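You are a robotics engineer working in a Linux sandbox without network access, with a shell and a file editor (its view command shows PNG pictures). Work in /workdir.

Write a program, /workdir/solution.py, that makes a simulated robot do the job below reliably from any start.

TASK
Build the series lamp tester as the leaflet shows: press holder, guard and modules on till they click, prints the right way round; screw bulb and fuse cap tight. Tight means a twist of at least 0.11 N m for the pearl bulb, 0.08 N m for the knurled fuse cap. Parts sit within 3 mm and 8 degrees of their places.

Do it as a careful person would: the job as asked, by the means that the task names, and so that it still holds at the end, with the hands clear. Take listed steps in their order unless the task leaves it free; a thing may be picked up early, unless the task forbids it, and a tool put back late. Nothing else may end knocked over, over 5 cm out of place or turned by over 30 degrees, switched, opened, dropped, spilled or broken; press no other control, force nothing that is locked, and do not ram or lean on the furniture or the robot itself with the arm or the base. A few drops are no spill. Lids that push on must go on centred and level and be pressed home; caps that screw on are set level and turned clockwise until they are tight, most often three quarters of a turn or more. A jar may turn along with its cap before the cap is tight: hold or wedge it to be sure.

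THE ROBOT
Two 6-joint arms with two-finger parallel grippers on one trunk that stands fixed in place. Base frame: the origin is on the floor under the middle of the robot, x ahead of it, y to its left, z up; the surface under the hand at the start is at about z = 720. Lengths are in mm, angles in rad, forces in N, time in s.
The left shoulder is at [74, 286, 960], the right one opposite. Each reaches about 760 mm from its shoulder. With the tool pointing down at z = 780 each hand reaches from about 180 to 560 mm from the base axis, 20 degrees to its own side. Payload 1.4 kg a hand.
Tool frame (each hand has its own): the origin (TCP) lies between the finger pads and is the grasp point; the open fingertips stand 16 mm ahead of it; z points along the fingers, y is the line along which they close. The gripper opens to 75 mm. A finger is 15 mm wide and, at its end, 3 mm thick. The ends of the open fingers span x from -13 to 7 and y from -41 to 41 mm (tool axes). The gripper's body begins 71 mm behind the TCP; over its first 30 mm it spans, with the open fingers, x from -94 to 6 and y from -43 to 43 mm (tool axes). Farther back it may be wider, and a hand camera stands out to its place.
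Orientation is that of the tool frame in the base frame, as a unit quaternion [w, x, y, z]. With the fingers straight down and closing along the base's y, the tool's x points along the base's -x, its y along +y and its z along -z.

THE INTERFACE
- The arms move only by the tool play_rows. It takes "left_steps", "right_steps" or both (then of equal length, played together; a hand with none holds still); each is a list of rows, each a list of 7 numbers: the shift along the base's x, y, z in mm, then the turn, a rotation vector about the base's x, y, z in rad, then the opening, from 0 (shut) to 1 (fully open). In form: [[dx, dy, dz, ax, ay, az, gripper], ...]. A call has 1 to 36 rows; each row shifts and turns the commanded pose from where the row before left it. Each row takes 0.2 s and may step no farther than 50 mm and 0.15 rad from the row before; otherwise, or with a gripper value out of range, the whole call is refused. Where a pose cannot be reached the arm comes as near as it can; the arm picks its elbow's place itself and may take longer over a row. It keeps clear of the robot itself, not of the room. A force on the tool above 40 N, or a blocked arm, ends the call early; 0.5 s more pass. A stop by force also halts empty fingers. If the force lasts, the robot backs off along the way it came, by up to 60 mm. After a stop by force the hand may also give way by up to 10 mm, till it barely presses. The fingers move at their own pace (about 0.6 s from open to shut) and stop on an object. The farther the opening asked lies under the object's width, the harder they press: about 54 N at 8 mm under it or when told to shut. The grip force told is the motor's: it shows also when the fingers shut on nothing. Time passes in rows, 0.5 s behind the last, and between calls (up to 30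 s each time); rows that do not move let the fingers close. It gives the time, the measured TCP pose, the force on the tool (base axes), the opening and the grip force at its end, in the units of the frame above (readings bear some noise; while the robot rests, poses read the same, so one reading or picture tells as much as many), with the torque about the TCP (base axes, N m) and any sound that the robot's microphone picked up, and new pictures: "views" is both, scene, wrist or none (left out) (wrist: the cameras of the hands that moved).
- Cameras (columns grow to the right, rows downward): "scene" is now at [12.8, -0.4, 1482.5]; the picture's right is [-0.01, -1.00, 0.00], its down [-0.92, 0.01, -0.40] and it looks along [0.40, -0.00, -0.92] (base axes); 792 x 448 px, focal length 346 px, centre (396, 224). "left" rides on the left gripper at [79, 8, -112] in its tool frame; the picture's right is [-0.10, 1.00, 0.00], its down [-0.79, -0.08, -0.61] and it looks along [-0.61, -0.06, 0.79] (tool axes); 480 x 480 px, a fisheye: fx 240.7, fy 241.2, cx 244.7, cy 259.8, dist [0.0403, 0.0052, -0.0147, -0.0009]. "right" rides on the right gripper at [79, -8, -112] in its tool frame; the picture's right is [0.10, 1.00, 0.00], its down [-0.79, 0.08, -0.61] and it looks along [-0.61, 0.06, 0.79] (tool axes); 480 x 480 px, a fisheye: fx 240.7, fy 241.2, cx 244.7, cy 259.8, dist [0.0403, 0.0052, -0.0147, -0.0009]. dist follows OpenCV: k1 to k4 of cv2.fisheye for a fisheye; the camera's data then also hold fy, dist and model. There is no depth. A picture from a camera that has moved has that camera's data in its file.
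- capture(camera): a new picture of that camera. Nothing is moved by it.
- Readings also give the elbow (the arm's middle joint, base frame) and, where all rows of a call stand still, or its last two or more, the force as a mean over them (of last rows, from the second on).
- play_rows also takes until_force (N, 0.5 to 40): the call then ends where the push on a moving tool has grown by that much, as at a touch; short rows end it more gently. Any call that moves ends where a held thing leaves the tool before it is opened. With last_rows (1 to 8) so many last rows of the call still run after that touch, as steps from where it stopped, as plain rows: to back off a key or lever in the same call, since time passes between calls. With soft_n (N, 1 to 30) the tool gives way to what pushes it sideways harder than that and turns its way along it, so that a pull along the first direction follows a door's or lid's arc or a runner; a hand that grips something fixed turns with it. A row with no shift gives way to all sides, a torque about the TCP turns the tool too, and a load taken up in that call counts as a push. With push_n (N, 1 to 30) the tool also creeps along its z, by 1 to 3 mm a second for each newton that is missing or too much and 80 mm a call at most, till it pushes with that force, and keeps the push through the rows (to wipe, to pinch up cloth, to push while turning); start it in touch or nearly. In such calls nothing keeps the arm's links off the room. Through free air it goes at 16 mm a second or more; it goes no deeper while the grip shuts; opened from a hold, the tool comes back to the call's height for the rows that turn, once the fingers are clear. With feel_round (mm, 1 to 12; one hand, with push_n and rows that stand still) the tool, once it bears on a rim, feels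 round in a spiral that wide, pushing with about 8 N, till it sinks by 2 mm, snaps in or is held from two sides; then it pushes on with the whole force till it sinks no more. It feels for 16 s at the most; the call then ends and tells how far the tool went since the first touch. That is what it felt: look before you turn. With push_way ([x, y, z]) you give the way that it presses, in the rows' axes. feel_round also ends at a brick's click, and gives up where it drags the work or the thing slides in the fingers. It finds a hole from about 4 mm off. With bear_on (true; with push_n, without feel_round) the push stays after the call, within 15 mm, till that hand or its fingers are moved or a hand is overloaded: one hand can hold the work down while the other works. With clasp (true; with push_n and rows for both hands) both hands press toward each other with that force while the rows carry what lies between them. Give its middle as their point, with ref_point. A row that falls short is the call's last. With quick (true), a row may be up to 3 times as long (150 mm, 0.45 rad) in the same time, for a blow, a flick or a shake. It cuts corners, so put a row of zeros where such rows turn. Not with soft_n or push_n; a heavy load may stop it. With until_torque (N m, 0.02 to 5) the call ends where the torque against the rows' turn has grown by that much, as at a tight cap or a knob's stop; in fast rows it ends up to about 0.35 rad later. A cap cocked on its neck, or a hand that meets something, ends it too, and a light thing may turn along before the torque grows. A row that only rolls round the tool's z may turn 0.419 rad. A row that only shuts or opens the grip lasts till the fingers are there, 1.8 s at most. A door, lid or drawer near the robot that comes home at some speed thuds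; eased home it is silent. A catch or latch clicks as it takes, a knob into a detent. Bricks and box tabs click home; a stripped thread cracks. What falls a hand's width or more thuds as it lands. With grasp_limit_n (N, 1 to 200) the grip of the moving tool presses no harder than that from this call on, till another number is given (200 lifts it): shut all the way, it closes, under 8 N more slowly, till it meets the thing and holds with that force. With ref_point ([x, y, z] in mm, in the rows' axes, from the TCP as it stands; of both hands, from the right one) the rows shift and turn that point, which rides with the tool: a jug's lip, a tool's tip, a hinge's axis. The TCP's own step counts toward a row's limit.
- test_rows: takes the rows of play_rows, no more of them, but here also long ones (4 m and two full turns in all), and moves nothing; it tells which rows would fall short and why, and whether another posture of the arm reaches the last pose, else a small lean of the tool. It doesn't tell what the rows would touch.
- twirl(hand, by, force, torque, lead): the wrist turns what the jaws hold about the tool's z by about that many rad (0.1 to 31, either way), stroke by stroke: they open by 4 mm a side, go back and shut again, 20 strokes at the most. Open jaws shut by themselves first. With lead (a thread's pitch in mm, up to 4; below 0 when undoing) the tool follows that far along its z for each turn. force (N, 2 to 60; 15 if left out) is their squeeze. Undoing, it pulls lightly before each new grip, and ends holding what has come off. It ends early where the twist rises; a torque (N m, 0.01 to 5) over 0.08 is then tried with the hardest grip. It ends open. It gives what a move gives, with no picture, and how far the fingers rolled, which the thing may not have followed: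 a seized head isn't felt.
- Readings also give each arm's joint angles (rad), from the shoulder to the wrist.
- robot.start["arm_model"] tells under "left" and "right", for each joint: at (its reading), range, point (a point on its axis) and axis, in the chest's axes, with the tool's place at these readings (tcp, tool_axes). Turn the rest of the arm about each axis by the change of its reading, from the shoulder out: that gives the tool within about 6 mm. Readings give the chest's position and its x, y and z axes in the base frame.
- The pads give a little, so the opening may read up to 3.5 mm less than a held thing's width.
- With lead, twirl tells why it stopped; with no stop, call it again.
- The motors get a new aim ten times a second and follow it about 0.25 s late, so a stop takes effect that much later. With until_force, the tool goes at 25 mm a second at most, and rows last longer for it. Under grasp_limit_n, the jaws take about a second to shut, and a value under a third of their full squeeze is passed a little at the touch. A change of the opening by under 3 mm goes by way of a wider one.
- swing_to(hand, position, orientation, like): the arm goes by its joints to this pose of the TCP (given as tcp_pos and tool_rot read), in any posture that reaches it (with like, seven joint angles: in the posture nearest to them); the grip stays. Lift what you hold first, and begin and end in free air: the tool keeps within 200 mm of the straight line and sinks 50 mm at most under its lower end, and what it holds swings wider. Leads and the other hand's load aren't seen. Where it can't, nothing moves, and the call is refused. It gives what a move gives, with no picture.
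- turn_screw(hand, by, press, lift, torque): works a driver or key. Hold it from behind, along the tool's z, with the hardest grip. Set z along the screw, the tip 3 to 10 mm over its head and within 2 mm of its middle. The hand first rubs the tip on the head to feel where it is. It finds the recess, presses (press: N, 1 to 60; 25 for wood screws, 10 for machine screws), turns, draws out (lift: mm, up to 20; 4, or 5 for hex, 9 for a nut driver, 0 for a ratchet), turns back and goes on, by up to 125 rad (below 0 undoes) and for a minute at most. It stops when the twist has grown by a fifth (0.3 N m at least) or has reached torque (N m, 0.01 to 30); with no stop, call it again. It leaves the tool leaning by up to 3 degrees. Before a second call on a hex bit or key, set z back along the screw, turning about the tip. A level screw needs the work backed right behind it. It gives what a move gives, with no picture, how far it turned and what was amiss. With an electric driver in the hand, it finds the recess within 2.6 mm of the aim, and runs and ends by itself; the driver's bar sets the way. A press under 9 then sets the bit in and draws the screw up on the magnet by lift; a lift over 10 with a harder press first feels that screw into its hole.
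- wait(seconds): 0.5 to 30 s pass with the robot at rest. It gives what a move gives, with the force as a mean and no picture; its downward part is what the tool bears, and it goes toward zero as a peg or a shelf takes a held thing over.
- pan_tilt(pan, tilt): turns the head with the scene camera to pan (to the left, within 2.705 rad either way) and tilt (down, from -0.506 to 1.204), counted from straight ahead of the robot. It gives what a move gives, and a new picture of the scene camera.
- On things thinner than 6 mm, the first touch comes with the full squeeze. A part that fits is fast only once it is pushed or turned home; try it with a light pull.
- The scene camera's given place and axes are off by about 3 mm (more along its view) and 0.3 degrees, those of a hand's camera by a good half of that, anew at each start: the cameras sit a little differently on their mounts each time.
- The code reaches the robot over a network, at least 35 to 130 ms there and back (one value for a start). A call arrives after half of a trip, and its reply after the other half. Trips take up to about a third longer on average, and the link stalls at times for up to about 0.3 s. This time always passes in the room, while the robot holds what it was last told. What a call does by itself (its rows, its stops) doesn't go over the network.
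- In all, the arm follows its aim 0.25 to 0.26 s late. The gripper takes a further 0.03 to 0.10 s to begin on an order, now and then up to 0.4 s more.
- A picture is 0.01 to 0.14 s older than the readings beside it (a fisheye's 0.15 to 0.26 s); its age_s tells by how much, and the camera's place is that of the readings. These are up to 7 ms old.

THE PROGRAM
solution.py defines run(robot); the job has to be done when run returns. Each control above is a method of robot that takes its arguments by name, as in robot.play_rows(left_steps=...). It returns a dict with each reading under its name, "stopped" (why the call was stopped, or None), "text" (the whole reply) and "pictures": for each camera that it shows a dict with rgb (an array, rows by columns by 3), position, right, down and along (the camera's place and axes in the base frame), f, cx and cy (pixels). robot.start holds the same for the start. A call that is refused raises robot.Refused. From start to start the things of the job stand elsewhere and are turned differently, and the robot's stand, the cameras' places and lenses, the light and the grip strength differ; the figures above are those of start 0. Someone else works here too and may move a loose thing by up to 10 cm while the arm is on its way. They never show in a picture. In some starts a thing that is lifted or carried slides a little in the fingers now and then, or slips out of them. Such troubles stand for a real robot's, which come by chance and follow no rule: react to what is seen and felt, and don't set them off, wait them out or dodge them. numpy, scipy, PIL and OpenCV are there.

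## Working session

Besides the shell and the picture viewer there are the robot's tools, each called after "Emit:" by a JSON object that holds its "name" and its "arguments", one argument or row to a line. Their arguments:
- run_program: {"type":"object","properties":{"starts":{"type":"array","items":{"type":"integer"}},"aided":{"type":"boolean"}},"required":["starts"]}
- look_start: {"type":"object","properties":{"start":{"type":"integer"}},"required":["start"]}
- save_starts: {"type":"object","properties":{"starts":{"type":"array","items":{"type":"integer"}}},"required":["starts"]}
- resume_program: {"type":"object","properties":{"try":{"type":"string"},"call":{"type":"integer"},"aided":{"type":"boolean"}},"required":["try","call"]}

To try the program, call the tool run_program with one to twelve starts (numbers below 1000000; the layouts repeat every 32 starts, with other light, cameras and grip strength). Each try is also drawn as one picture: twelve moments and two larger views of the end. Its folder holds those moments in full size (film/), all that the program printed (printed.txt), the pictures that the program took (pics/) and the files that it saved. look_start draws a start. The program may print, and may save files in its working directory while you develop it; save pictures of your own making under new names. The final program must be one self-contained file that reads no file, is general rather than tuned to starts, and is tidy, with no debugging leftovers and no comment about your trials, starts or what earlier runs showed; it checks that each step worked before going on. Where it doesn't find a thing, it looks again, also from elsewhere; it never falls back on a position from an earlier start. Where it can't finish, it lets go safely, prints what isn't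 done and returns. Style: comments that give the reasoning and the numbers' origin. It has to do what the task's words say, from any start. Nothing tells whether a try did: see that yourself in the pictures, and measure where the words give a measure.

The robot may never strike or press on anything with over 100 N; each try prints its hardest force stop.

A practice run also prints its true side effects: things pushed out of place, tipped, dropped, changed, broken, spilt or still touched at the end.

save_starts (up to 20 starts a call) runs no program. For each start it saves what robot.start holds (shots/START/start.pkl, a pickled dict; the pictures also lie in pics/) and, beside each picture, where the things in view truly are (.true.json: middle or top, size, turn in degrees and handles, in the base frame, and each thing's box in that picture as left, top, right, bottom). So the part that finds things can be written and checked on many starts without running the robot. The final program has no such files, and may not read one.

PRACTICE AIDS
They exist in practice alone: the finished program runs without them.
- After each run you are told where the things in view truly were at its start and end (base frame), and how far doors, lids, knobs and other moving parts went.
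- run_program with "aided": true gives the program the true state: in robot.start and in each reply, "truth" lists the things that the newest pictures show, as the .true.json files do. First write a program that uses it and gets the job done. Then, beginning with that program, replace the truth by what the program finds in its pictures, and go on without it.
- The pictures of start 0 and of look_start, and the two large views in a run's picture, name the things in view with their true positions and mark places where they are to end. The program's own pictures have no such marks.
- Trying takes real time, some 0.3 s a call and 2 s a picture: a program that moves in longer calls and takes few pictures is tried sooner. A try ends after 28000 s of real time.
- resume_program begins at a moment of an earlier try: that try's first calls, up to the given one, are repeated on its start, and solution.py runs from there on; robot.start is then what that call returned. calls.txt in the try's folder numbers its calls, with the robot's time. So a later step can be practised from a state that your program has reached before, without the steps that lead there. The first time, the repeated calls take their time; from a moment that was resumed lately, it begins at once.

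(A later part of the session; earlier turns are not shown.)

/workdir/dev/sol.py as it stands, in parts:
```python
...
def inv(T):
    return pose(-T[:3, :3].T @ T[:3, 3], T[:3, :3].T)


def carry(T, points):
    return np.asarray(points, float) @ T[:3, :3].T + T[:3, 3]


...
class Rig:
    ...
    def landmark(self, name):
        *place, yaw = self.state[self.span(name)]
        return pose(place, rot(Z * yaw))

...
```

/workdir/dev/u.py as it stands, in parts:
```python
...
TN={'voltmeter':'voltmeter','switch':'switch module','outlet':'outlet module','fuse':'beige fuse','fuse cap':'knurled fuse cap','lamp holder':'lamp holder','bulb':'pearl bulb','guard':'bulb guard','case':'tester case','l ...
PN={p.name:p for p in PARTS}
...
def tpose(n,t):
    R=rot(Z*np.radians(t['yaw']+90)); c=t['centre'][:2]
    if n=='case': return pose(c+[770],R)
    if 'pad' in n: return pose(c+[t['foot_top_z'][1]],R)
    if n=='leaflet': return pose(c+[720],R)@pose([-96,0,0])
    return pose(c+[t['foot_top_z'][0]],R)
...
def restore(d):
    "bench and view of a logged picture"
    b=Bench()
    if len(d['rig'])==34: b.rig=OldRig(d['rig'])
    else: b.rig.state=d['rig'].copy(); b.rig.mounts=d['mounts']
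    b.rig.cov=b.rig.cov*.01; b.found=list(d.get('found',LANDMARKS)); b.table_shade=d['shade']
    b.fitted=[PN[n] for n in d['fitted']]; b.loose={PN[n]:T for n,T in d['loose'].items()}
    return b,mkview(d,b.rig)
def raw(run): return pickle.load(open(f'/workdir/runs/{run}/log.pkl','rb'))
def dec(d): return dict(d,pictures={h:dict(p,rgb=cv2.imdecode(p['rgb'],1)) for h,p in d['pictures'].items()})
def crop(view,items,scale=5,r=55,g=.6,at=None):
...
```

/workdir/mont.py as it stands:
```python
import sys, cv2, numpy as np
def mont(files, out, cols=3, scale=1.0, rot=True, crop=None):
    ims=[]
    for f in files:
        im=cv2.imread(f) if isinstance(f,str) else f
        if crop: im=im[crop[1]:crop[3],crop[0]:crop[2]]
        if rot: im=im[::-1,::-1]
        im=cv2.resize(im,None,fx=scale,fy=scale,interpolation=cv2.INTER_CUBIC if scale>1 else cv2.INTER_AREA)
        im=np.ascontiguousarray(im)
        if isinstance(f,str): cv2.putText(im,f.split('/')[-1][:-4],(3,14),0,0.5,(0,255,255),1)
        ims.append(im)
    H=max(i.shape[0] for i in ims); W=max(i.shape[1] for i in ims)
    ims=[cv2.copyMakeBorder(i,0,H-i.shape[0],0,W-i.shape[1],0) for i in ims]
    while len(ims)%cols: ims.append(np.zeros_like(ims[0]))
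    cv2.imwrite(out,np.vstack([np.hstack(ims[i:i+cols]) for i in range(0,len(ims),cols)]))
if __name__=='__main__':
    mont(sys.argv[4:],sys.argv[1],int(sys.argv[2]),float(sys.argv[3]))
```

```bash
cd /workdir/runs && for s in 68 70; do echo == $s; grep -v "survey .* 0.90\|in hand\|stroke\|until_t\|went\|offset\|push\|screw\]\|width" 019_start$s/dbg.txt | cut -c1-165; done
```

```text
== 68
26 t59 close lamp holder 0.06 reach 40 | err [-8.8  8.2  0.9] yaw -5 tilt 0/0
26 t59 close lamp holder 0.28 reach 140 | err [-0.1  0.  -0.1] yaw -6 tilt 0/0
28 t68 close lamp holder 0.51 reach 40 | err [ 1.5 -0.4 -1. ] yaw -7 tilt 0/0
30 t74 close lamp holder 0.39 reach 40 | err [-0.1 -0.4 -0.6] yaw -6 tilt 1/0
33 t81 at lamp holder 0.84/240 moved [ 1.   0.3 -0.3] [ 0.3 -0.2 -0. ] arm off [-1.3 -0.3 -1.3] [-0.4  0.3  0.3] | err [ 0.9 -0.1 -0.8] yaw -6 tilt 1/0
35 t84 to  True [478.  69. 752.] [0. 0. 1.] 
36 t90 DROP lamp holder [474.  73. 790.] | true [-6.  4. 36.] yaw 51 tilt 2
TROUBLE the lamp holder was dropped on purpose
58 t144 check lamp holder 0.36/78 merit 0.18 [  0.6  -0.2 -12. ] [ 0.   0.1 -0. ] | true [ 7. -5.  1.] yaw 50 tilt 22
58 t144 close lamp holder 0.25 by its mouth | err [-7.4  6.9 10.5] yaw -48 tilt 20/22
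61 t182 close lamp holder 0.27 reach 40 | err [-8.5  5.2 12.1] yaw -42 tilt 21/22
64 t212 at lamp holder 0.87/207 moved [-1.6  2.4 -0.7] [ 1.  1. -0.] arm off [ 1.8 -3.   8.4] [-1.4 -1.8 -0.2] | err [-10.    7.6  11.3] yaw -42 tilt 22/22
71 t230 to  True [478.  68. 752.] [0. 0. 1.] 
87 t288 STUCK lamp holder [ 1.7  0.4 15.9] [-0.3 -0.9  0.2] | true [ 2.  1. 16.] yaw 45 tilt 2
95 t308 STUCK lamp holder [ 4.1 -3.9 17.4] [-1.2 -0.4  0. ] | true [ 6. -5. 15.] yaw 44 tilt 5
103 t328 STUCK lamp holder [ 2.9 -3.8 16.2] [ 0.8  0.6 -0.1] | true [ 6. -5. 15.] yaw 44 tilt 6
112 t351 STUCK lamp holder [ 4.3 -5.7 17.2] [-0.7 -1.8 -0.3] | true [10. -8. 14.] yaw 44 tilt 11
125 t384 STUCK lamp holder [ 2.2 -3.  17.1] [-1.5 -2.2 -0.4] | true [ 7. -5. 12.] yaw 45 tilt 13
137 t413 STUCK lamp holder [ 17.6 -12.4  17.3] [-7.9 -3.2 -0.1] | true [17. -8. 13.] yaw 45 tilt 12
148 t437 STUCK lamp holder [ 7.9 -5.6 14.3] [-1.2 -2.2 -0.5] | true [ 4. -1. 12.] yaw 44 tilt 8
160 t466 STUCK lamp holder [ 5.6 -4.5 17.2] [0.7 0.5 0.1] | true [10. -7. 15.] yaw 45 tilt 7
169 t489 STUCK lamp holder [ 4.3 -4.  17.1] [-0.5 -1.6 -0. ] | true [ 9. -6. 14.] yaw 44 tilt 10
178 t509 STUCK lamp holder [ 6.7 -5.5 18.4] [-0.9 -1.  -0.2] | true [13. -8. 14.] yaw 45 tilt 11
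188 t533 STUCK lamp holder [ 6.  -2.9 18.2] [-1.6 -1.   0. ] | true [13. -6. 14.] yaw 45 tilt 11
TROUBLE the lamp holder does not go into its mouth
220 t610 to  True [476.  69. 752.] [0. 0. 1.] 
237 t666 check lamp holder 0.33/134 merit 0.17 [0.  0.1 2. ] [-0. -0.  0.] | true [-4. -7. -2.] yaw 40 tilt 22
237 t666 close lamp holder 0.15 by its mouth | err [ 5.7  8.  13.6] yaw -41 tilt 20/22
TROUBLE the lamp holder is not in its mouth
256 t720 survey lamp holder 0.18 | err [ 6.9 10.7 12.7] yaw -42 tilt 24/22
258 t740 check lamp holder 0.41/79 merit 0.23 [-0.1  0.  -9.7] [-0. -0.  0.] | true [-4. -7. -2.] yaw 40 tilt 22
258 t740 close lamp holder 0.21 by its mouth | err [5.9 2.1 9. ] yaw -41 tilt 15/22
260 t766 close lamp holder 0.20 reach 40 | err [ 9.5 10.8  3.5] yaw -33 tilt 22/22
263 t782 at lamp holder 0.73/135 moved [-2.  -0.6  8.5] [1.4 0.2 4.4] arm off [ 0.5  2.6 -8.4] [-1.5 -0.5 -4.5] | err [ 7.5 10.1 12.1] yaw -29 tilt 23/22
266 t787 to  True [477.  68. 752.] [0. 0. 1.] 
281 t833 STUCK lamp holder [ 2.1 -1.3 15.8] [-0.3 -0.5 -0. ] | true [ 2. -2. 16.] yaw 55 tilt 1
   [288 press_home] None ['heard: snap']
292 t854 check lamp holder 0.75/129 merit 0.59 [ 0.3  0.5 -2.1] [ 0. -0. -0.] | true [0. 0. 0.] yaw 55 tilt 0
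FITTED lamp holder
294 t860 close bulb 0.43 reach 40 | err [-0.5 -0.1  1.8] yaw -0 tilt 0/0
297 t866 at bulb 0.69/131 moved [ 0.2 -0.6 -1.8] [-0.2  0.3  0. ] arm off [-2.7  1.7  2.7] [ 0.  -0.2  0.2] | err [-0.3 -0.7 -0. ] yaw -0 tilt 1/0
300 t873 to  True [478.  69. 786.] [0. 0. 1.] 
301 t878 DROP bulb [430. 127. 821.] | true [-44.  61.  32.] yaw -101 tilt 4
TROUBLE the bulb was dropped on purpose
321 t925 survey bulb 0.37 | err [ 3.2 37.9 29.3] yaw 39 tilt 80/79
323 t943 close bulb 0.22 reach 40 | err [13.1 32.4 25.8] yaw 32 tilt 75/79
326 t954 at bulb 0.90/52 moved [-0.2 -0.3 -0.4] [ 1.4 -0.6 -0.1] arm off [-1.5  1.9 -1. ] [-1.1  0.6  0.3] | err [12.9 32.1 25.4] yaw 33 tilt 77/79
329 t963 to  True [476.  68. 786.] [0. 0. 1.] 
345 t1006 check bulb 0.70/43 merit 0.67 [ 0.1 -0.5  6.1] [0.2 0.  0. ] | true [0. 0. 9.] yaw -28 tilt 0
347 t1016 check bulb 0.85/48 merit 0.60 [ 0.1 -0.   7.6] [0. 0. 0.] | true [0. 0. 9.] yaw -28 tilt 0
389 t1161 check bulb 0.80/50 merit 0.60 [ 0.1 -0.1 -1.5] [0. 0. 0.] | true [0. 0. 0.] yaw 153 tilt 0
FITTED bulb
391 t1166 close guard 0.47 reach 40 | err [ 0.2  2.9 -1.6] yaw 0 tilt 1/0
394 t1172 at guard 0.68/248 moved [ 0.4 -0.3  0.7] [ 0.  -0.1 -0. ] arm off [0.9 0.1 6.5] [-0.2  0.1 -0.1] | err [ 0.6  2.6 -0.8] yaw 0 tilt 1/0
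400 t1189 to  True [477.  68. 775.] [0. 0. 1.] 
401 t1195 DROP guard [483. 124. 879.] | true [  9.  58. 102.] yaw -93 tilt 5
   [402 insert] None ['heard: thud']
TROUBLE the guard was dropped on purpose
424 t1244 survey guard 0.28 | err [ 39.  -34.5  22.8] yaw -0 tilt 91/90
426 t1264 close guard 0.19 reach 40 | err [ 39.1 -35.5  24.3] yaw 6 tilt 90/90
429 t1274 at guard 0.64/116 moved [ 0.2 -0.1 -0.8] [-0.2 -0.2  0.2] arm off [ 3.4 -0.9  4.2] [ 0.3 -0.2 -0.3] | err [ 39.3 -35.5  23.5] yaw 1 tilt 90/90
432 t1281 to  True [477.  68. 775.] [0. 0. 1.] 
446 t1324 STUCK guard [ 0.6 -1.3  5.5] [ 1.9 -0.5  0.1] | true [ 0. -3.  4.] yaw 77 tilt 2
   [455 go_in] None ['heard: snap']
459 t1353 check guard 0.78/81 merit 0.49 [-0.2  0.1  1.4] [-0.  -0.1  0. ] | true [0. 0. 0.] yaw 76 tilt 0
FITTED guard
not done: voltmeter, switch, outlet, fuse, fuse cap
DONE 3 sim 1358.8 wall 2709 cpu 305 MB 417
== 70
25 t58 close lamp holder 0.44 reach 40 | err [-0.7 -0.4  1.8] yaw -3 tilt 1/0
28 t66 at lamp holder 0.87/224 moved [0.4 2.2 0. ] [ 0.2 -0.2 -0.1] arm off [-0.1 -0.6  0.4] [-0.2  0.   0.3] | err [-0.4  1.7  1.8] yaw -3 tilt 1/0
30 t68 to  True [526.  68. 752.] [0. 0. 1.] 
35 t82 DROP lamp holder [527.  69. 773.] | true [ 0.  0. 20.] yaw -117 tilt 1
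TROUBLE the lamp holder was dropped on purpose
58 t163 check lamp holder 0.80/133 merit 0.70 [-0.3 -0.2 -1.6] [0. 0. 0.] | true [0. 0. 0.] yaw -117 tilt 0
   [61 press] None ['heard: snap']
69 t185 check lamp holder 0.67/132 merit 0.68 [-0.1 -0.2 -1.4] [0.1 0.1 0. ] | true [0. 0. 0.] yaw -117 tilt 0
FITTED lamp holder
71 t193 close bulb 0.42 reach 40 | err [0.7 1.5 0.8] yaw 0 tilt 1/0
74 t200 at bulb 0.75/136 moved [-1.4 -1.5 -1.4] [0.3 0.8 0.1] arm off [ 0.3  1.  -1.1] [-0.1 -0.7  0. ] | err [-0.6 -0.  -0.5] yaw 0 tilt 1/0
76 t205 to  True [527.  69. 786.] [0. 0. 1.] 
77 t208 DROP bulb [447. 172. 808.] | true [-76. 101.  22.] yaw 22 tilt 4
   [78 insert] None ['heard: thud']
TROUBLE the bulb was dropped on purpose
97 t258 survey bulb 0.46 | err [ -8.5 -34.9  30.8] yaw 12 tilt 80/80
99 t290 close bulb 0.24 reach 40 | err [ -6.9 -35.7  28.1] yaw 12 tilt 76/80
102 t304 at bulb 0.82/87 moved [0.6 3.3 0. ] [-0.8  0.1  0.1] arm off [-0.2 -3.6 -0.8] [ 0.8  0.1 -0.1] | err [ -6.3 -32.4  28.1] yaw 12 tilt 77/80
105 t311 to  True [526.  68. 786.] [0. 0. 1.] 
115 t337 check bulb 0.71/45 merit 0.66 [ 0.1 -0.2  7. ] [0.1 0.  0. ] | true [0. 0. 9.] yaw -12 tilt 0
117 t347 check bulb 0.83/53 merit 0.65 [0.2 0.  7.8] [-0.   0.1  0. ] | true [0. 0. 9.] yaw -12 tilt 0
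159 t500 check bulb 0.80/50 merit 0.62 [ 0.2 -0.  -1.2] [0.  0.1 0. ] | true [0. 0. 0.] yaw 172 tilt 0
FITTED bulb
161 t507 close guard 0.49 reach 40 | err [-0.   1.8 -0.1] yaw 0 tilt 1/0
164 t513 at guard 0.67/247 moved [ 0.3 -2.6  0.2] [-0.4  0.2  0. ] arm off [-1.   1.6 -1.5] [ 0.3 -0.3  0. ] | err [ 0.3 -0.8  0.1] yaw 0 tilt 1/0
166 t517 to  True [526.  68. 775.] [0. 0. 1.] 
170 t530 DROP guard [526.  67. 864.] | true [-1.  0. 89.] yaw -106 tilt 0
TROUBLE the guard was dropped on purpose
194 t594 check guard 0.91/137 merit 0.67 [-0.  -1.5  0.8] [ 0.4 -0.4 -0. ] | true [0. 0. 1.] yaw -106 tilt 0
   [199 press] None ['heard: snap']
203 t614 check guard 0.92/108 merit 0.67 [-0.1 -1.1 -0.5] [ 0.4 -0.2 -0. ] | true [0. 0. 0.] yaw -106 tilt 0
FITTED guard
not done: voltmeter, switch, outlet, fuse, fuse cap
DONE 3 sim 618.8 wall 1519 cpu 138 MB 388
```

```bash
cd /workdir/dev && export OPENBLAS_NUM_THREADS=1 && cat > t8.py <<'E'
from u import *
ims=[]
for a in sys.argv[1:]:
    run,n,ks=a.split(':'); log=raw(run); p=PN[n]
    for k in map(int,ks.split(',')):
        b,v=restore(dec(dict(log[k],rig=log[k+1]['rig']))); tr={t['name']:t for d in log[:k+1] for t in d.get('truth') or []}
        D=b.rig.landmark('case')@inv(tpose('case',tr['tester case'])); t=tr[TN[n]]
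        ims.append(crop(v,[],scale=3,r=60,g=.8,at=carry(D,t['centre'])))
mont(ims,'/workdir/v/a.png',4)
E
timeout 300 python3 t8.py 019_start75:fuse:26,47,68,90 019_start85:fuse:55,76,99 019_start85:fuse:25 "019_start69:lamp holder:55,78" 019_start69:bulb:147,188
```

```text
(no output)
```

View /workdir/v/a.png

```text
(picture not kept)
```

```bash
cd /workdir/runs && sed -n '/^64 t212/,/^137 t413 STUCK/p' 019_start68/dbg.txt | cut -c1-150 | uniq
```

```text
64 t212 at lamp holder 0.87/207 moved [-1.6  2.4 -0.7] [ 1.  1. -0.] arm off [ 1.8 -3.   8.4] [-1.4 -1.8 -0.2] | err [-10.    7.6  11.3] yaw -42 tilt 
70 t228 width  left 39.2 tilt 14 
71 t230 to  True [478.  68. 752.] [0. 0. 1.] 
73 t249 in hand  0.68/179 [ 0.3  0.3 -0.3] [ 0.9  1.1 -0. ] 
73 t249 offset lamp holder [-6.1  1.2 36.8] [ 1.5  2.1 -0.3] | true [-5.  0. 37.] yaw 44 tilt 1
79 t267 in hand  0.69/180 [ 0.2  0.1 -0.1] [ 0.3 -0.2 -0. ] 
79 t267 offset lamp holder [ 0.   1.2 20.7] [ 0.2 -0.   0.1] | true [ 0.  1. 21.] yaw 45 tilt 2
84 t282 in hand  0.70/179 [-0.4 -0.5  0. ] [-0.7  0.6  0. ] 
84 t282 offset lamp holder [-0.4 -0.2 21.9] [-0.6  0.6  0. ] | true [ 0.  0. 22.] yaw 44 tilt 2
85 t284 went  [ 0.1 -0.  15.2] [-0.2 -0.6 -0.3] 
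86 t287 went  [ 0.5 -0.2 15.4] [-0.5 -0.3  0.1] 
87 t288 in hand  0.73/179 [0.4 0.1 0. ] [ 0.2 -0.6  0. ] 
87 t288 STUCK lamp holder [ 1.7  0.4 15.9] [-0.3 -0.9  0.2] | true [ 2.  1. 16.] yaw 45 tilt 2
92 t301 in hand  0.76/183 [-0.2  0.9 -1.2] [ 2.4  1.1 -0. ] 
92 t301 offset lamp holder [-0.8  0.4 18.3] [ 2.4  1.2 -0.3] | true [ 2. -3. 18.] yaw 44 tilt 1
93 t304 went  [ 2.6 -1.  16.8] [-0.9 -0.4 -0. ] 
94 t307 went  [ 2.9 -3.  17.1] [-1.  -1.1 -0.2] 
95 t308 in hand  0.54/183 [-0.3 -0.4 -0.1] [-0.1  0.7 -0. ] 
95 t308 STUCK lamp holder [ 4.1 -3.9 17.4] [-1.2 -0.4  0. ] | true [ 6. -5. 15.] yaw 44 tilt 5
100 t321 in hand  0.54/183 [ 0.   0.1 -0.3] [ 0.4  0.1 -0. ] 
100 t321 offset lamp holder [-0.2 -0.5 19.7] [ 0.4  0.3 -0.2] | true [ 2. -3. 18.] yaw 44 tilt 4
101 t323 went  [ 2.9 -2.2 16.8] [-0.5 -1.   0.1] 
102 t327 went  [ 2.7 -3.1 17. ] [-0.6 -1.2 -0.1] 
103 t328 in hand  0.45/191 [-1.3 -0.4 -1.3] [1.5 1.9 0. ] 
103 t328 STUCK lamp holder [ 2.9 -3.8 16.2] [ 0.8  0.6 -0.1] | true [ 6. -5. 15.] yaw 44 tilt 6
109 t344 in hand  0.44/207 [-0.6 -0.  -1. ] [1.2 1.3 0. ] 
109 t344 offset lamp holder [-1.3  1.1 20.9] [1.1 1.1 0.2] | true [ 5. -3. 19.] yaw 45 tilt 7
110 t347 went  [ 3.5 -3.2 16.6] [-0.7 -1.3 -0.2] 
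111 t350 went  [ 3.5 -3.4 16.7] [-0.9 -1.6 -0.2] 
112 t351 in hand  0.44/210 [-0.6 -0.4 -0.2] [ 0.2 -0.2  0. ] 
112 t351 STUCK lamp holder [ 4.3 -5.7 17.2] [-0.7 -1.8 -0.3] | true [10. -8. 14.] yaw 44 tilt 11
119 t370 in hand  0.43/213 [ 0.   0.2 -0.5] [0.8 0.1 0. ] 
119 t370 offset lamp holder [ 2.6 -1.8 20.5] [ 0.8 -0.   0.1] | true [ 8. -4. 17.] yaw 45 tilt 9
122 t378 in hand  0.48/227 [-0.2  1.  -1.5] [ 2.9 -0.4  0. ] 
122 t378 offset lamp holder [-0.6  0.4 19.8] [ 2.9 -0.5  0. ] | true [ 5. -2. 18.] yaw 45 tilt 10
123 t380 went  [-0.2 -1.4 15.2] [-0.6 -0.5  0.3] 
124 t383 went  [ 0.4 -2.7 15.5] [-0.7 -0.7 -0.3] 
125 t384 in hand  0.58/227 [1.3 0.3 1.2] [-0.6 -1.5  0. ] 
125 t384 STUCK lamp holder [ 2.2 -3.  17.1] [-1.5 -2.2 -0.4] | true [ 7. -5. 12.] yaw 45 tilt 13
130 t395 in hand  0.41/225 [-0.7  0.4 -1.2] [ 1.3 -0.1  0. ] 
130 t395 offset lamp holder [-3.6  3.5 20.1] [ 1.6 -0.1  0. ] | true [ 7. -4. 16.] yaw 45 tilt 10
134 t406 in hand  0.42/226 [-0.1 -0.4  0.7] [-1.   0.4  0. ] 
134 t406 offset lamp holder [ 0.1 -0.8 21.1] [-0.9  0.4 -0.2] | true [11. -7. 15.] yaw 45 tilt 11
135 t408 went  [ 4.3 -1.6 18.3] [-0.7 -1.3 -0.1] 
136 t412 went  [ 4.8 -2.7 18.5] [-0.8 -1.4 -0.2] 
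137 t413 in hand  0.64/125 [ 10.1 -10.2  -1.7] [-6.9 -1.7 -0.2] 
137 t413 STUCK lamp holder [ 17.6 -12.4  17.3] [-7.9 -3.2 -0.1] | true [17. -8. 13.] yaw 45 tilt 12
```

```bash
cd /workdir; wc -l src/*.py; ls dev runs | head -150
```

```text
    8 src/build.py
  143 src/p0_head.py
  127 src/p1_shapes.py
  112 src/p2_kit.py
  246 src/p3_see.py
   95 src/p4_rig.py
  262 src/p5_bench.py
  161 src/p6_arm.py
  180 src/p7_plan.py
  371 src/p8_job.py
 1705 total
dev:
__pycache__
a1.py
a10.py
a11.py
a12.py
a13.py
a14.py
a2.py
a3.py
a4.py
a5.py
a6.py
a7.py
a8.py
a9.py
b1.py
b2.py
b3.py
b4.py
b5.py
b6.py
b7.py
benches.pkl
bot.py
bun.py
bun_bulb.pkl
bun_fuse cap.pkl
bun_fuse.pkl
bun_guard.pkl
bun_lamp holder.pkl
bun_outlet.pkl
bun_switch.pkl
bun_voltmeter.pkl
c1.py
c10.py
c2.py
c3.py
c4.py
c5.py
c6.py
c7.py
c8.py
c9.py
cal1.pkl
cams.pkl
close.pkl
cmds.py
core.py
ds.pkl
ds.py
e1.py
ed.py
exp.py
exp2.py
final.py
fing.pkl
k.py
k1.py
k2.py
k3.py
k4.py
k5.py
k6.py
k7.py
k8.py
k9.py
mounts.pkl
parts.py
rigs.pkl
seats.pkl
see.py
sol.py
sol_s.py
src_018
t.py
t1.py
t2.py
t3.py
t4.py
t5.py
t6.py
t7.py
t8.py
u.py
v.py
wrap.py

runs:
003_start1
004_start1
005_start1
006_start1
006_start12
006_start2
006_start6
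007_start1
007_start12
008_start1
008_start12
009_start1
010_start1
010_start2
010_start3
010_start5
011_start1
011_start2
011_start3
011_start5
012_start1
012_start2
012_start23
012_start3
013_start0
013_start10
013_start11
013_start13
013_start14
013_start16
013_start24
013_start25
013_start27
013_start7
013_start8
013_start9
014_start0
014_start14
014_start16
014_start17
014_start20
014_start25
014_start27
014_start29
014_start3
014_start31
014_start4
014_start9
015_start0
015_start1
015_start2
015_start9
016_start1
016_start2
016_start3
016_start4
017_start2
017_start4
017_start9
018_start32
018_start34
```

```bash
cd /workdir; cat src/p0_head.py src/p1_shapes.py src/p2_kit.py
```

```text
"""Builds the series lamp tester with two soft arms and their hand cameras.

The arms' readings are off by millimetres and degrees, while the parts fit with half a
millimetre of play.  So everything is measured in the hands' pictures, by fitting the edges of
simple solids, and a part is always measured against the case in one and the same picture.

Lengths are in mm, angles in rad; a pose is a 4 x 4 matrix in the base frame unless told otherwise.
"""
import copy
import itertools
from contextlib import suppress
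from dataclasses import dataclass, field, replace
from functools import cached_property, lru_cache

import cv2
import numpy as np
from scipy import ndimage
from scipy.linalg import block_diag
from scipy.spatial.transform import Rotation


class Trouble(Exception):
    """A step did not go as planned; the job looks again and makes a new plan."""


# ---------------------------------------------------------------------------------- geometry

X, Y, Z = np.eye(3)
DOWN = np.diag([-1., 1, -1])        # the tool straight down, its camera on the robot's side


def rot(vector):
    return cv2.Rodrigues(np.asarray(vector, float))[0]


def pose(place=(0, 0, 0), axes=np.eye(3)):
    T = np.eye(4)
    T[:3, :3], T[:3, 3] = axes, place
    return T


def turn(vector):
    return pose(axes=rot(vector))


def inv(T):
    return pose(-T[:3, :3].T @ T[:3, 3], T[:3, :3].T)


def carry(T, points):
    return np.asarray(points, float) @ T[:3, :3].T + T[:3, 3]


def up(T, height):
    return pose(Z * height) @ T


def gap(A, B):
    """The shift and the rotation vector that take pose B to pose A."""
    return np.r_[A[:3, 3] - B[:3, 3], Rotation.from_matrix(A[:3, :3] @ B[:3, :3].T).as_rotvec()]


def nudge(T, step):
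    """Undoes gap: T shifted, and turned about its own origin."""
    return pose(T[:3, 3] + step[:3], rot(step[3:6]) @ T[:3, :3])


def alike(A, B, shift, angle):
    return np.all(abs(A[:3, 3] - B[:3, 3]) < shift) and np.all(abs(gap(A, B)[3:]) < angle)


def yaw_of(T):
    return np.arctan2(T[1, 0], T[0, 0])


def upright(T):
    return T[2, 2] > .98


def unit(v):
    return v / (np.linalg.norm(v, axis=-1, keepdims=True) + 1e-12)


def tool(place, yaw=0., tilt=0.):
    """A tool pose whose fingers lean away from the robot by tilt."""
    return pose(place, rot(Z * yaw) @ rot(-Y * tilt) @ DOWN)


# -------------------------------------------------------------------------------- kinematics

# Taken from the robot's arm model.  With all joints at zero the upper arm stands upright, the
# forearm is level and the tool points down.  Each link leads from one joint to the next.
SIDE = {'left': 1, 'right': -1}
JOINT_AXES = np.array([Z, Y, Y, Y, X, Z])
LINKS = np.array([[20, 0, 0], [0, 0, 264], [245, 0, 60], [0, 0, -74], [0, 0, 0], [-44, 0, -166.3]])
JOINT_LOW = np.array([-2.4, -1.5, -1.2, -3.0, -1.45, -1.98])
JOINT_HIGH = np.array([2.4, 2.0, 1.4, -0.07, 1.45, 1.98])


def shoulder(hand):
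    return np.array([60., 300 * SIDE[hand], 960])


def chain(hand, joints):
    """The tool's pose, and each joint's place and axis."""
    place, axes, places, turns = shoulder(hand), np.eye(3), [], []
    for axis, link, angle in zip(JOINT_AXES, LINKS, joints):
        places.append(place)
        turns.append(axes @ axis)
        axes = axes @ rot(axis * angle)
        place = place + axes @ link
    return pose(place, axes @ DOWN), np.array(places), np.array(turns)


def forward(hand, joints):
    return chain(hand, joints)[0]


def jacobian(hand, joints):
    T, places, axes = chain(hand, joints)
    return np.vstack([np.cross(axes, T[:3, 3] - places).T, axes.T])


def inverse(hand, T):
    """The joints (elbow up) for a pose or an array of poses; NaN where it is out of reach."""
    R = T[..., :3, :3] @ DOWN
    wrist = T[..., :3, 3] - R @ LINKS[5] - shoulder(hand)
    swing = np.arctan2(wrist[..., 1], wrist[..., 0])
    cos, sin = np.cos(swing)[..., None], np.sin(swing)[..., None]
    ahead, aside = cos * R[..., 0, :] + sin * R[..., 1, :], cos * R[..., 1, :] - sin * R[..., 0, :]
    pitch = np.arctan2(ahead[..., 2], R[..., 2, 2])
    out = np.hypot(wrist[..., 0], wrist[..., 1]) - LINKS[0, 0] - LINKS[3, 2] * np.sin(pitch)
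    rise = wrist[..., 2] - LINKS[3, 2] * np.cos(pitch)
    upper, fore, span = LINKS[1, 2], np.linalg.norm(LINKS[2]), np.hypot(out, rise)
    with np.errstate(invalid='ignore'):
        lift = np.arccos((upper ** 2 + span ** 2 - fore ** 2) / (2 * upper * span))
        drop = np.arccos((fore ** 2 + span ** 2 - upper ** 2) / (2 * fore * span))
    lean = np.pi / 2 - np.arctan2(rise, out) - lift
    elbow = np.arctan2(LINKS[2, 2], LINKS[2, 0]) + lift + drop - np.pi / 2
    return np.stack([swing, lean, elbow, pitch - lean - elbow, np.arcsin(np.clip(-aside[..., 2], -1, 1)),
                     np.arctan2(aside[..., 0], aside[..., 1])], -1)


# ------------------------------------------------------------------------------------ shapes

@lru_cache(None)
def outline(size, step):
    """Points round a circle (one size) or a rectangle (two), and their outward normals."""
    if len(size) == 1:
        count = max(12, int(np.pi * size[0] / step))
        angle = (np.arange(count) + .5) * 2 * np.pi / count
        normals = np.outer(np.cos(angle), X) + np.outer(np.sin(angle), Y)
        return normals * size[0] / 2, normals
    sides = []
    for out, along, (depth, length) in ((X, Y, size), (-X, Y, size), (Y, X, size[::-1]), (-Y, X, size[::-1])):
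        reach = length / 2 - min(2, length / 4)                     # corners are blurred: keep off them
        row = np.outer(np.linspace(-reach, reach, max(2, int(length / step))), along)
        sides.append((row + out * depth / 2, 0 * row + out))
    return np.concatenate(sides, 1)


@dataclass
class Solid:
    """An upright box (two sizes) or cylinder (one size).  With no height it is a flat mark.

    rims tells which outlines show in pictures: t(op), b(ottom), s(ides); 'ball' makes it a ball.
    Its edges are rounded with the radius bevel.
    """
    size: tuple
    low: float
    high: float
    colour: str
    rims: str = 'tbs'
    bevel: float = 0.
    frame: np.ndarray = field(default_factory=pose)

    def hull(self):
        """Points round the solid's top and bottom, whose convex hull it is."""
        ring = outline(self.size, self.size[0] / 6)[0]
        if len(self.size) == 2:
            ring = np.vstack([ring, [(i * self.size[0], j * self.size[1], 0) for i in (-.5, .5) for j in (-.5, .5)]])
        if self.rims == 'ball':
            rings = [ring * np.cos(a) + Z * (self.low + self.size[0] * (1 + np.sin(a)) / 2)
                     for a in np.linspace(-np.pi / 2, np.pi / 2, 9)]
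        else:
            rings = [ring + Z * self.low, ring + Z * self.high]
        return carry(self.frame, np.vstack(rings))

    def distance(self, points):
        """About how far outside the solid the points lie; negative inside."""
        local = (points - self.frame[:3, 3]) @ self.frame[:3, :3]
        x, y, z = local[..., 0], local[..., 1], local[..., 2] - (self.low + self.high) / 2
        if self.rims == 'ball':
            return np.sqrt(x * x + y * y + z * z) - self.size[0] / 2
        beyond = [abs(z) - (self.high - self.low) / 2]
        beyond += [np.hypot(x, y) - self.size[0] / 2] if len(self.size) == 1 else [abs(x) - self.size[0] / 2, abs(y) - self.size[1] / 2]
        if self.bevel:
            return np.sqrt(sum(np.maximum(b + self.bevel, 0) ** 2 for b in beyond)) - self.bevel
        return np.max(beyond, 0)

    def edges(self, eye, step):
        """The silhouette seen from eye: runs of points, each with its tangent and a direction out of the solid."""
        eye = carry(inv(self.frame), eye)
        size = tuple(length - 2 * self.bevel for length in self.size)       # the core that the bevel is wrapped round
        low, high, radius = self.low + self.bevel, self.high - self.bevel, size[0] / 2
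        ring, normals = outline(size, step)
        found = []
        if self.rims == 'ball':
            middle = Z * (low + radius)
            toward, near = unit(eye - middle), radius / np.linalg.norm(eye - middle)
            across = unit(np.cross(toward, [0, 1, .01]))
            normals = normals[:, :2] @ [across, np.cross(toward, across)]
            found.append((middle + radius * (near * toward + np.sqrt(1 - near ** 2) * normals),
                          np.cross(toward, normals), normals))
        elif self.low == self.high:
            if eye[2] > high:
                found.append((ring + Z * high, np.cross(Z, normals), normals))
        else:
            facing = np.sum((eye - ring) * normals, 1) > 0
            for rim, height, out in (('t', high, Z), ('b', low, -Z)):
                if rim in self.rims:
                    pick = facing != ((eye - Z * height) @ out > 0)
                    found.append((ring[pick] + Z * height, np.cross(Z, normals[pick]), normals[pick] + out))
            if 's' in self.rims:
                if len(size) == 1:
                    half = np.arccos(min(1, radius / np.hypot(*eye[:2])))
                    corners = [radius * rot(Z * side * half) @ unit(eye * [1, 1, 0]) for side in (-1, 1)]
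                else:
                    a, b = size[0] / 2, size[1] / 2
                    corners = [np.array([i * a, j * b, 0]) for i in (-1, 1) for j in (-1, 1)
                               if (i * eye[0] > a) != (j * eye[1] > b)]
                heights = np.arange(low + 1, high - .9, step)
                found += [(corner + np.outer(heights, Z), Z, unit(corner)) for corner in corners]
        runs = []
        for points, tangents, outward in found:
            across = unit(np.cross(tangents, points - eye))
            across *= np.sign(np.sum(across * outward, -1, keepdims=True))
            run = np.stack(np.broadcast_arrays(points + self.bevel * across, tangents, across), 1) @ self.frame[:3, :3].T
            run[:, 0] += self.frame[:3, 3]
            runs.append(run)
        return runs


def mark(size, place, colour, turned=(0, 0, 0)):
    return Solid(size, 0, 0, colour, frame=pose(place, rot(turned)))


def placed(shape, T):
    """A shape is a list of solids; this one stands at pose T."""
    return [replace(solid, frame=T @ solid.frame) for solid in shape]


def hull(shape):
    return np.vstack([solid.hull() for solid in shape])


def distance(shape, points):
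    nearest = np.full(points.shape[:-1], np.inf)
    for solid in shape:
        if solid.high > solid.low:
            nearest = np.minimum(nearest, solid.distance(points))
    return nearest


def hidden(shape, points, eye):
    """Which points the shape hides from the eye.  The red guard is an open cage and hides none."""
    rays = points[..., None, :] + unit(eye - points)[..., None, :] * 1.5 * 1.21 ** np.arange(24)[:, None]
    return (distance([solid for solid in shape if solid.colour != 'red'], rays) < -.05).any(-1)


# ----------------------------------------------------------------------------------- the kit

# The kit's measures were taken from pictures of it.  A part's origin is the middle of its foot;
# the case's is the middle of its panel.  Both have x pointing away from whoever reads the print.
TABLE = 720.
PANEL = 770.
PAD_TOP = {'left pad': 744., 'right pad': 736.}


@dataclass(eq=False)
class Part:
    name: str
    shape: list
    seat: tuple             # its foot in the case's frame, when it is home
    mouth: float            # how high over the seat its foot stays if it misses the way in
    play: float             # how far off centre the mouth still takes it
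    holds: tuple            # for each place to hold it: how low the fingertips may go from above, how high
    #                         from below, and its width there (along its x and y, or the diameter)
    squeeze: float = 200    # grip force; 200 is all there is
    hole: tuple = ()        # its hole in the panel
    light: tuple = ()       # points of its print that are lighter than those opposite them
    press: tuple = ()       # where fingertips may press it on: the height, and by how much they open less than its width
    thread: tuple = ()      # pitch, turns to the stop, twist to stop at, grip force that slips at about twice that
    sunk: float = 0         # how deep it may stand in a hole of its pad
    over: float = 0         # how far it must come straight down to its mouth

    @property
    def round(self):
        return len(self.shape[0].size) == 1

    @property
    def middle(self):
        return Z * max(solid.high for solid in self.shape) / 2

    @property
    def start(self):
        """How high over its seat its thread takes it."""
        return self.thread[0] * self.thread[1] if self.thread else 0

    @property
    def symmetry(self):
        """The turns about its own axis that make no difference to it."""
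        count = 24 if self.round else 1 if self.light else 2
        return np.array([turn(Z * 2 * np.pi * k / count) for k in range(count)])

    @cached_property
    def rests(self):
        """The poses in which it can lie on a level surface with its middle over the origin; upright first."""
        points, found = hull(self.shape) - self.middle, {(0, 0, 1): pose()}
        tilts = np.radians(np.arange(0, 360, 2))
        for axis in (Y,) if self.round else (Y, X):
            heights = np.array([-carry(turn(axis * tilt), points)[:, 2].min() for tilt in tilts])
            stable = heights == ndimage.minimum_filter(heights, 15, mode='wrap')
            for tilt, height in zip(tilts[stable], heights[stable]):
                if tilt <= np.pi or not self.round:
                    T = pose(Z * height) @ turn(axis * tilt) @ pose(-self.middle)
                    found.setdefault(tuple(T[2, :3].round(1)), T)
        return list(found.values())

    def stances(self, step, tumbled):
        """Its upright rest, or all its rests, at every yaw that makes a difference, step degrees apart."""
        return [turn(Z * np.radians(yaw)) @ rest for rest in self.rests[:None if tumbled else 1]
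                for yaw in np.arange(0, 360 / (len(self.symmetry) if abs(rest[2, 2]) > .99 else 1), step)]


PARTS = [
    Part('voltmeter',
         [Solid((29.1, 43.7), .9, 22, 'dark', 'bs'), Solid((35.7, 49.8), 22, 33.6, 'dark', bevel=.7),
          mark((24, 44.5), (3, 0, 33.5), 'print')],
         seat=(30, -22, -22), mouth=22, play=1.0, holds=((25, 31, (36, 50)),), hole=(31, 45),
         light=((12, 12, 33.5), (12.5, 0, 33.5), (12, -12, 33.5)), press=(33, 10)),
    Part('switch',
         [Solid((26.2, 20.5), 1, 22, 'dark', 'bs'), Solid((31.8, 25.7), 21.8, 30.7, 'dark', bevel=.9),
          mark((21.9, 15.9), (-.4, 0, 32.9), 'green', Y * -.104)],
         seat=(-33, 2, -22), mouth=22, play=1.0, holds=((25, 30, (32, 26)),), hole=(28, 22),
         light=((-6.8, 3, 32.2), (-6.8, -3, 32.2), (6, 0, 33.6), (7.5, 0, 33.7)), press=(30.7, 6)),
    Part('outlet',
         [Solid((22.4, 43.5), 1, 22, 'dark', 'bs'), Solid((28.8, 49.8), 21.3, 30.2, 'white', bevel=.5),
          mark((6.1, 7), (0, 8.3, 30.3), 'dark'), mark((6.1, 7), (0, -8.3, 30.3), 'dark')],
         seat=(-33, -66, -22), mouth=22, play=1.0, holds=((25, 29, (29, 50)),), hole=(24, 45), press=(30.2, 10)),
    Part('fuse',
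         [Solid((6,), 5.8, 25.6, 'beige', ''), Solid((6,), 0, 32, 'metal')],
         seat=(33, -88, -12), mouth=22, play=.8, holds=((24, 30, (6,)),), sunk=13),
    Part('fuse cap',
         [Solid((17.2,), 0, 3, 'dark', 'bs'), Solid((21.8,), 2.2, 21.5, 'dark', bevel=3.1)],
         seat=(33, -88, 4), mouth=16, play=1.3, holds=((8, 19, (22,)),), thread=(1.6, 3, .13, 28)),
    Part('lamp holder',
         [Solid((34,), 0, 18, 'white', 'bs'), Solid((57.6,), 18.1, 24.7, 'white', bevel=1.4),
          Solid((48.8,), 23.4, 31.6, 'white', 'ts', 1), Solid((39.5,), 28, 58.2, 'white', 'ts', 1.6),
          mark((27.9,), (0, 0, 57.4), 'brass')],
         seat=(12, 68, -18), mouth=18, play=1.1, holds=((39, 52, (40,)), (14, 28, (57.6,))), hole=(35,),
         press=(58, 9)),
    Part('bulb',
         [Solid((26.2,), 3.4, 20, 'metal', 'bs'), Solid((10,), 0, 3.4, 'metal', ''), Solid((33,), 27, 40, 'white', ''),
          Solid((44.6,), 30.2, 74.8, 'white', 'ball')],
         seat=(12, 68, 16), mouth=24, play=1.3, holds=((42, 62, (44,)),), squeeze=20, thread=(3.6, 2.5, .17, 14),
         sunk=21),
    Part('guard',
         [Solid((54.4,), .2, 10, 'red', 'bs'), Solid((54.7,), 42.2, 51, 'red', 'bs'),
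          Solid((54.6,), 74.7, 88.2, 'red'), mark((15.8,), (0, 0, 100.2), 'red')],
         seat=(12, 68, 5), mouth=8, play=1.2, holds=((73, 52, (54,)),), squeeze=35, press=(101, 46), over=78),
]

CASE = [Solid((130, 230), -24, 0, 'cream', 't'), Solid((126, 226), TABLE - PANEL, -24, 'dark', ''),
        mark((130, 230), (0, 0, 0), 'cream')]
FUSE_TUBE = Solid((12.7,), 1, 10, 'dark', 'ts', frame=pose((33, -88, 0)))
PAD = [Solid((184, 164), -24, 0, 'pink', ''), mark((181, 161), (0, 0, 0), 'pink')]
# An A3 card that leans back; its origin is the middle of its lower edge.
LEAFLET = [Solid((297, 420), -120, 0, 'white', '', frame=turn(-Y * 1.1) @ pose(X * 148.5)),
           Solid((297, 420), 0, 0, 'white', '', frame=turn(-Y * 1.1) @ pose(X * 148.5))]
```

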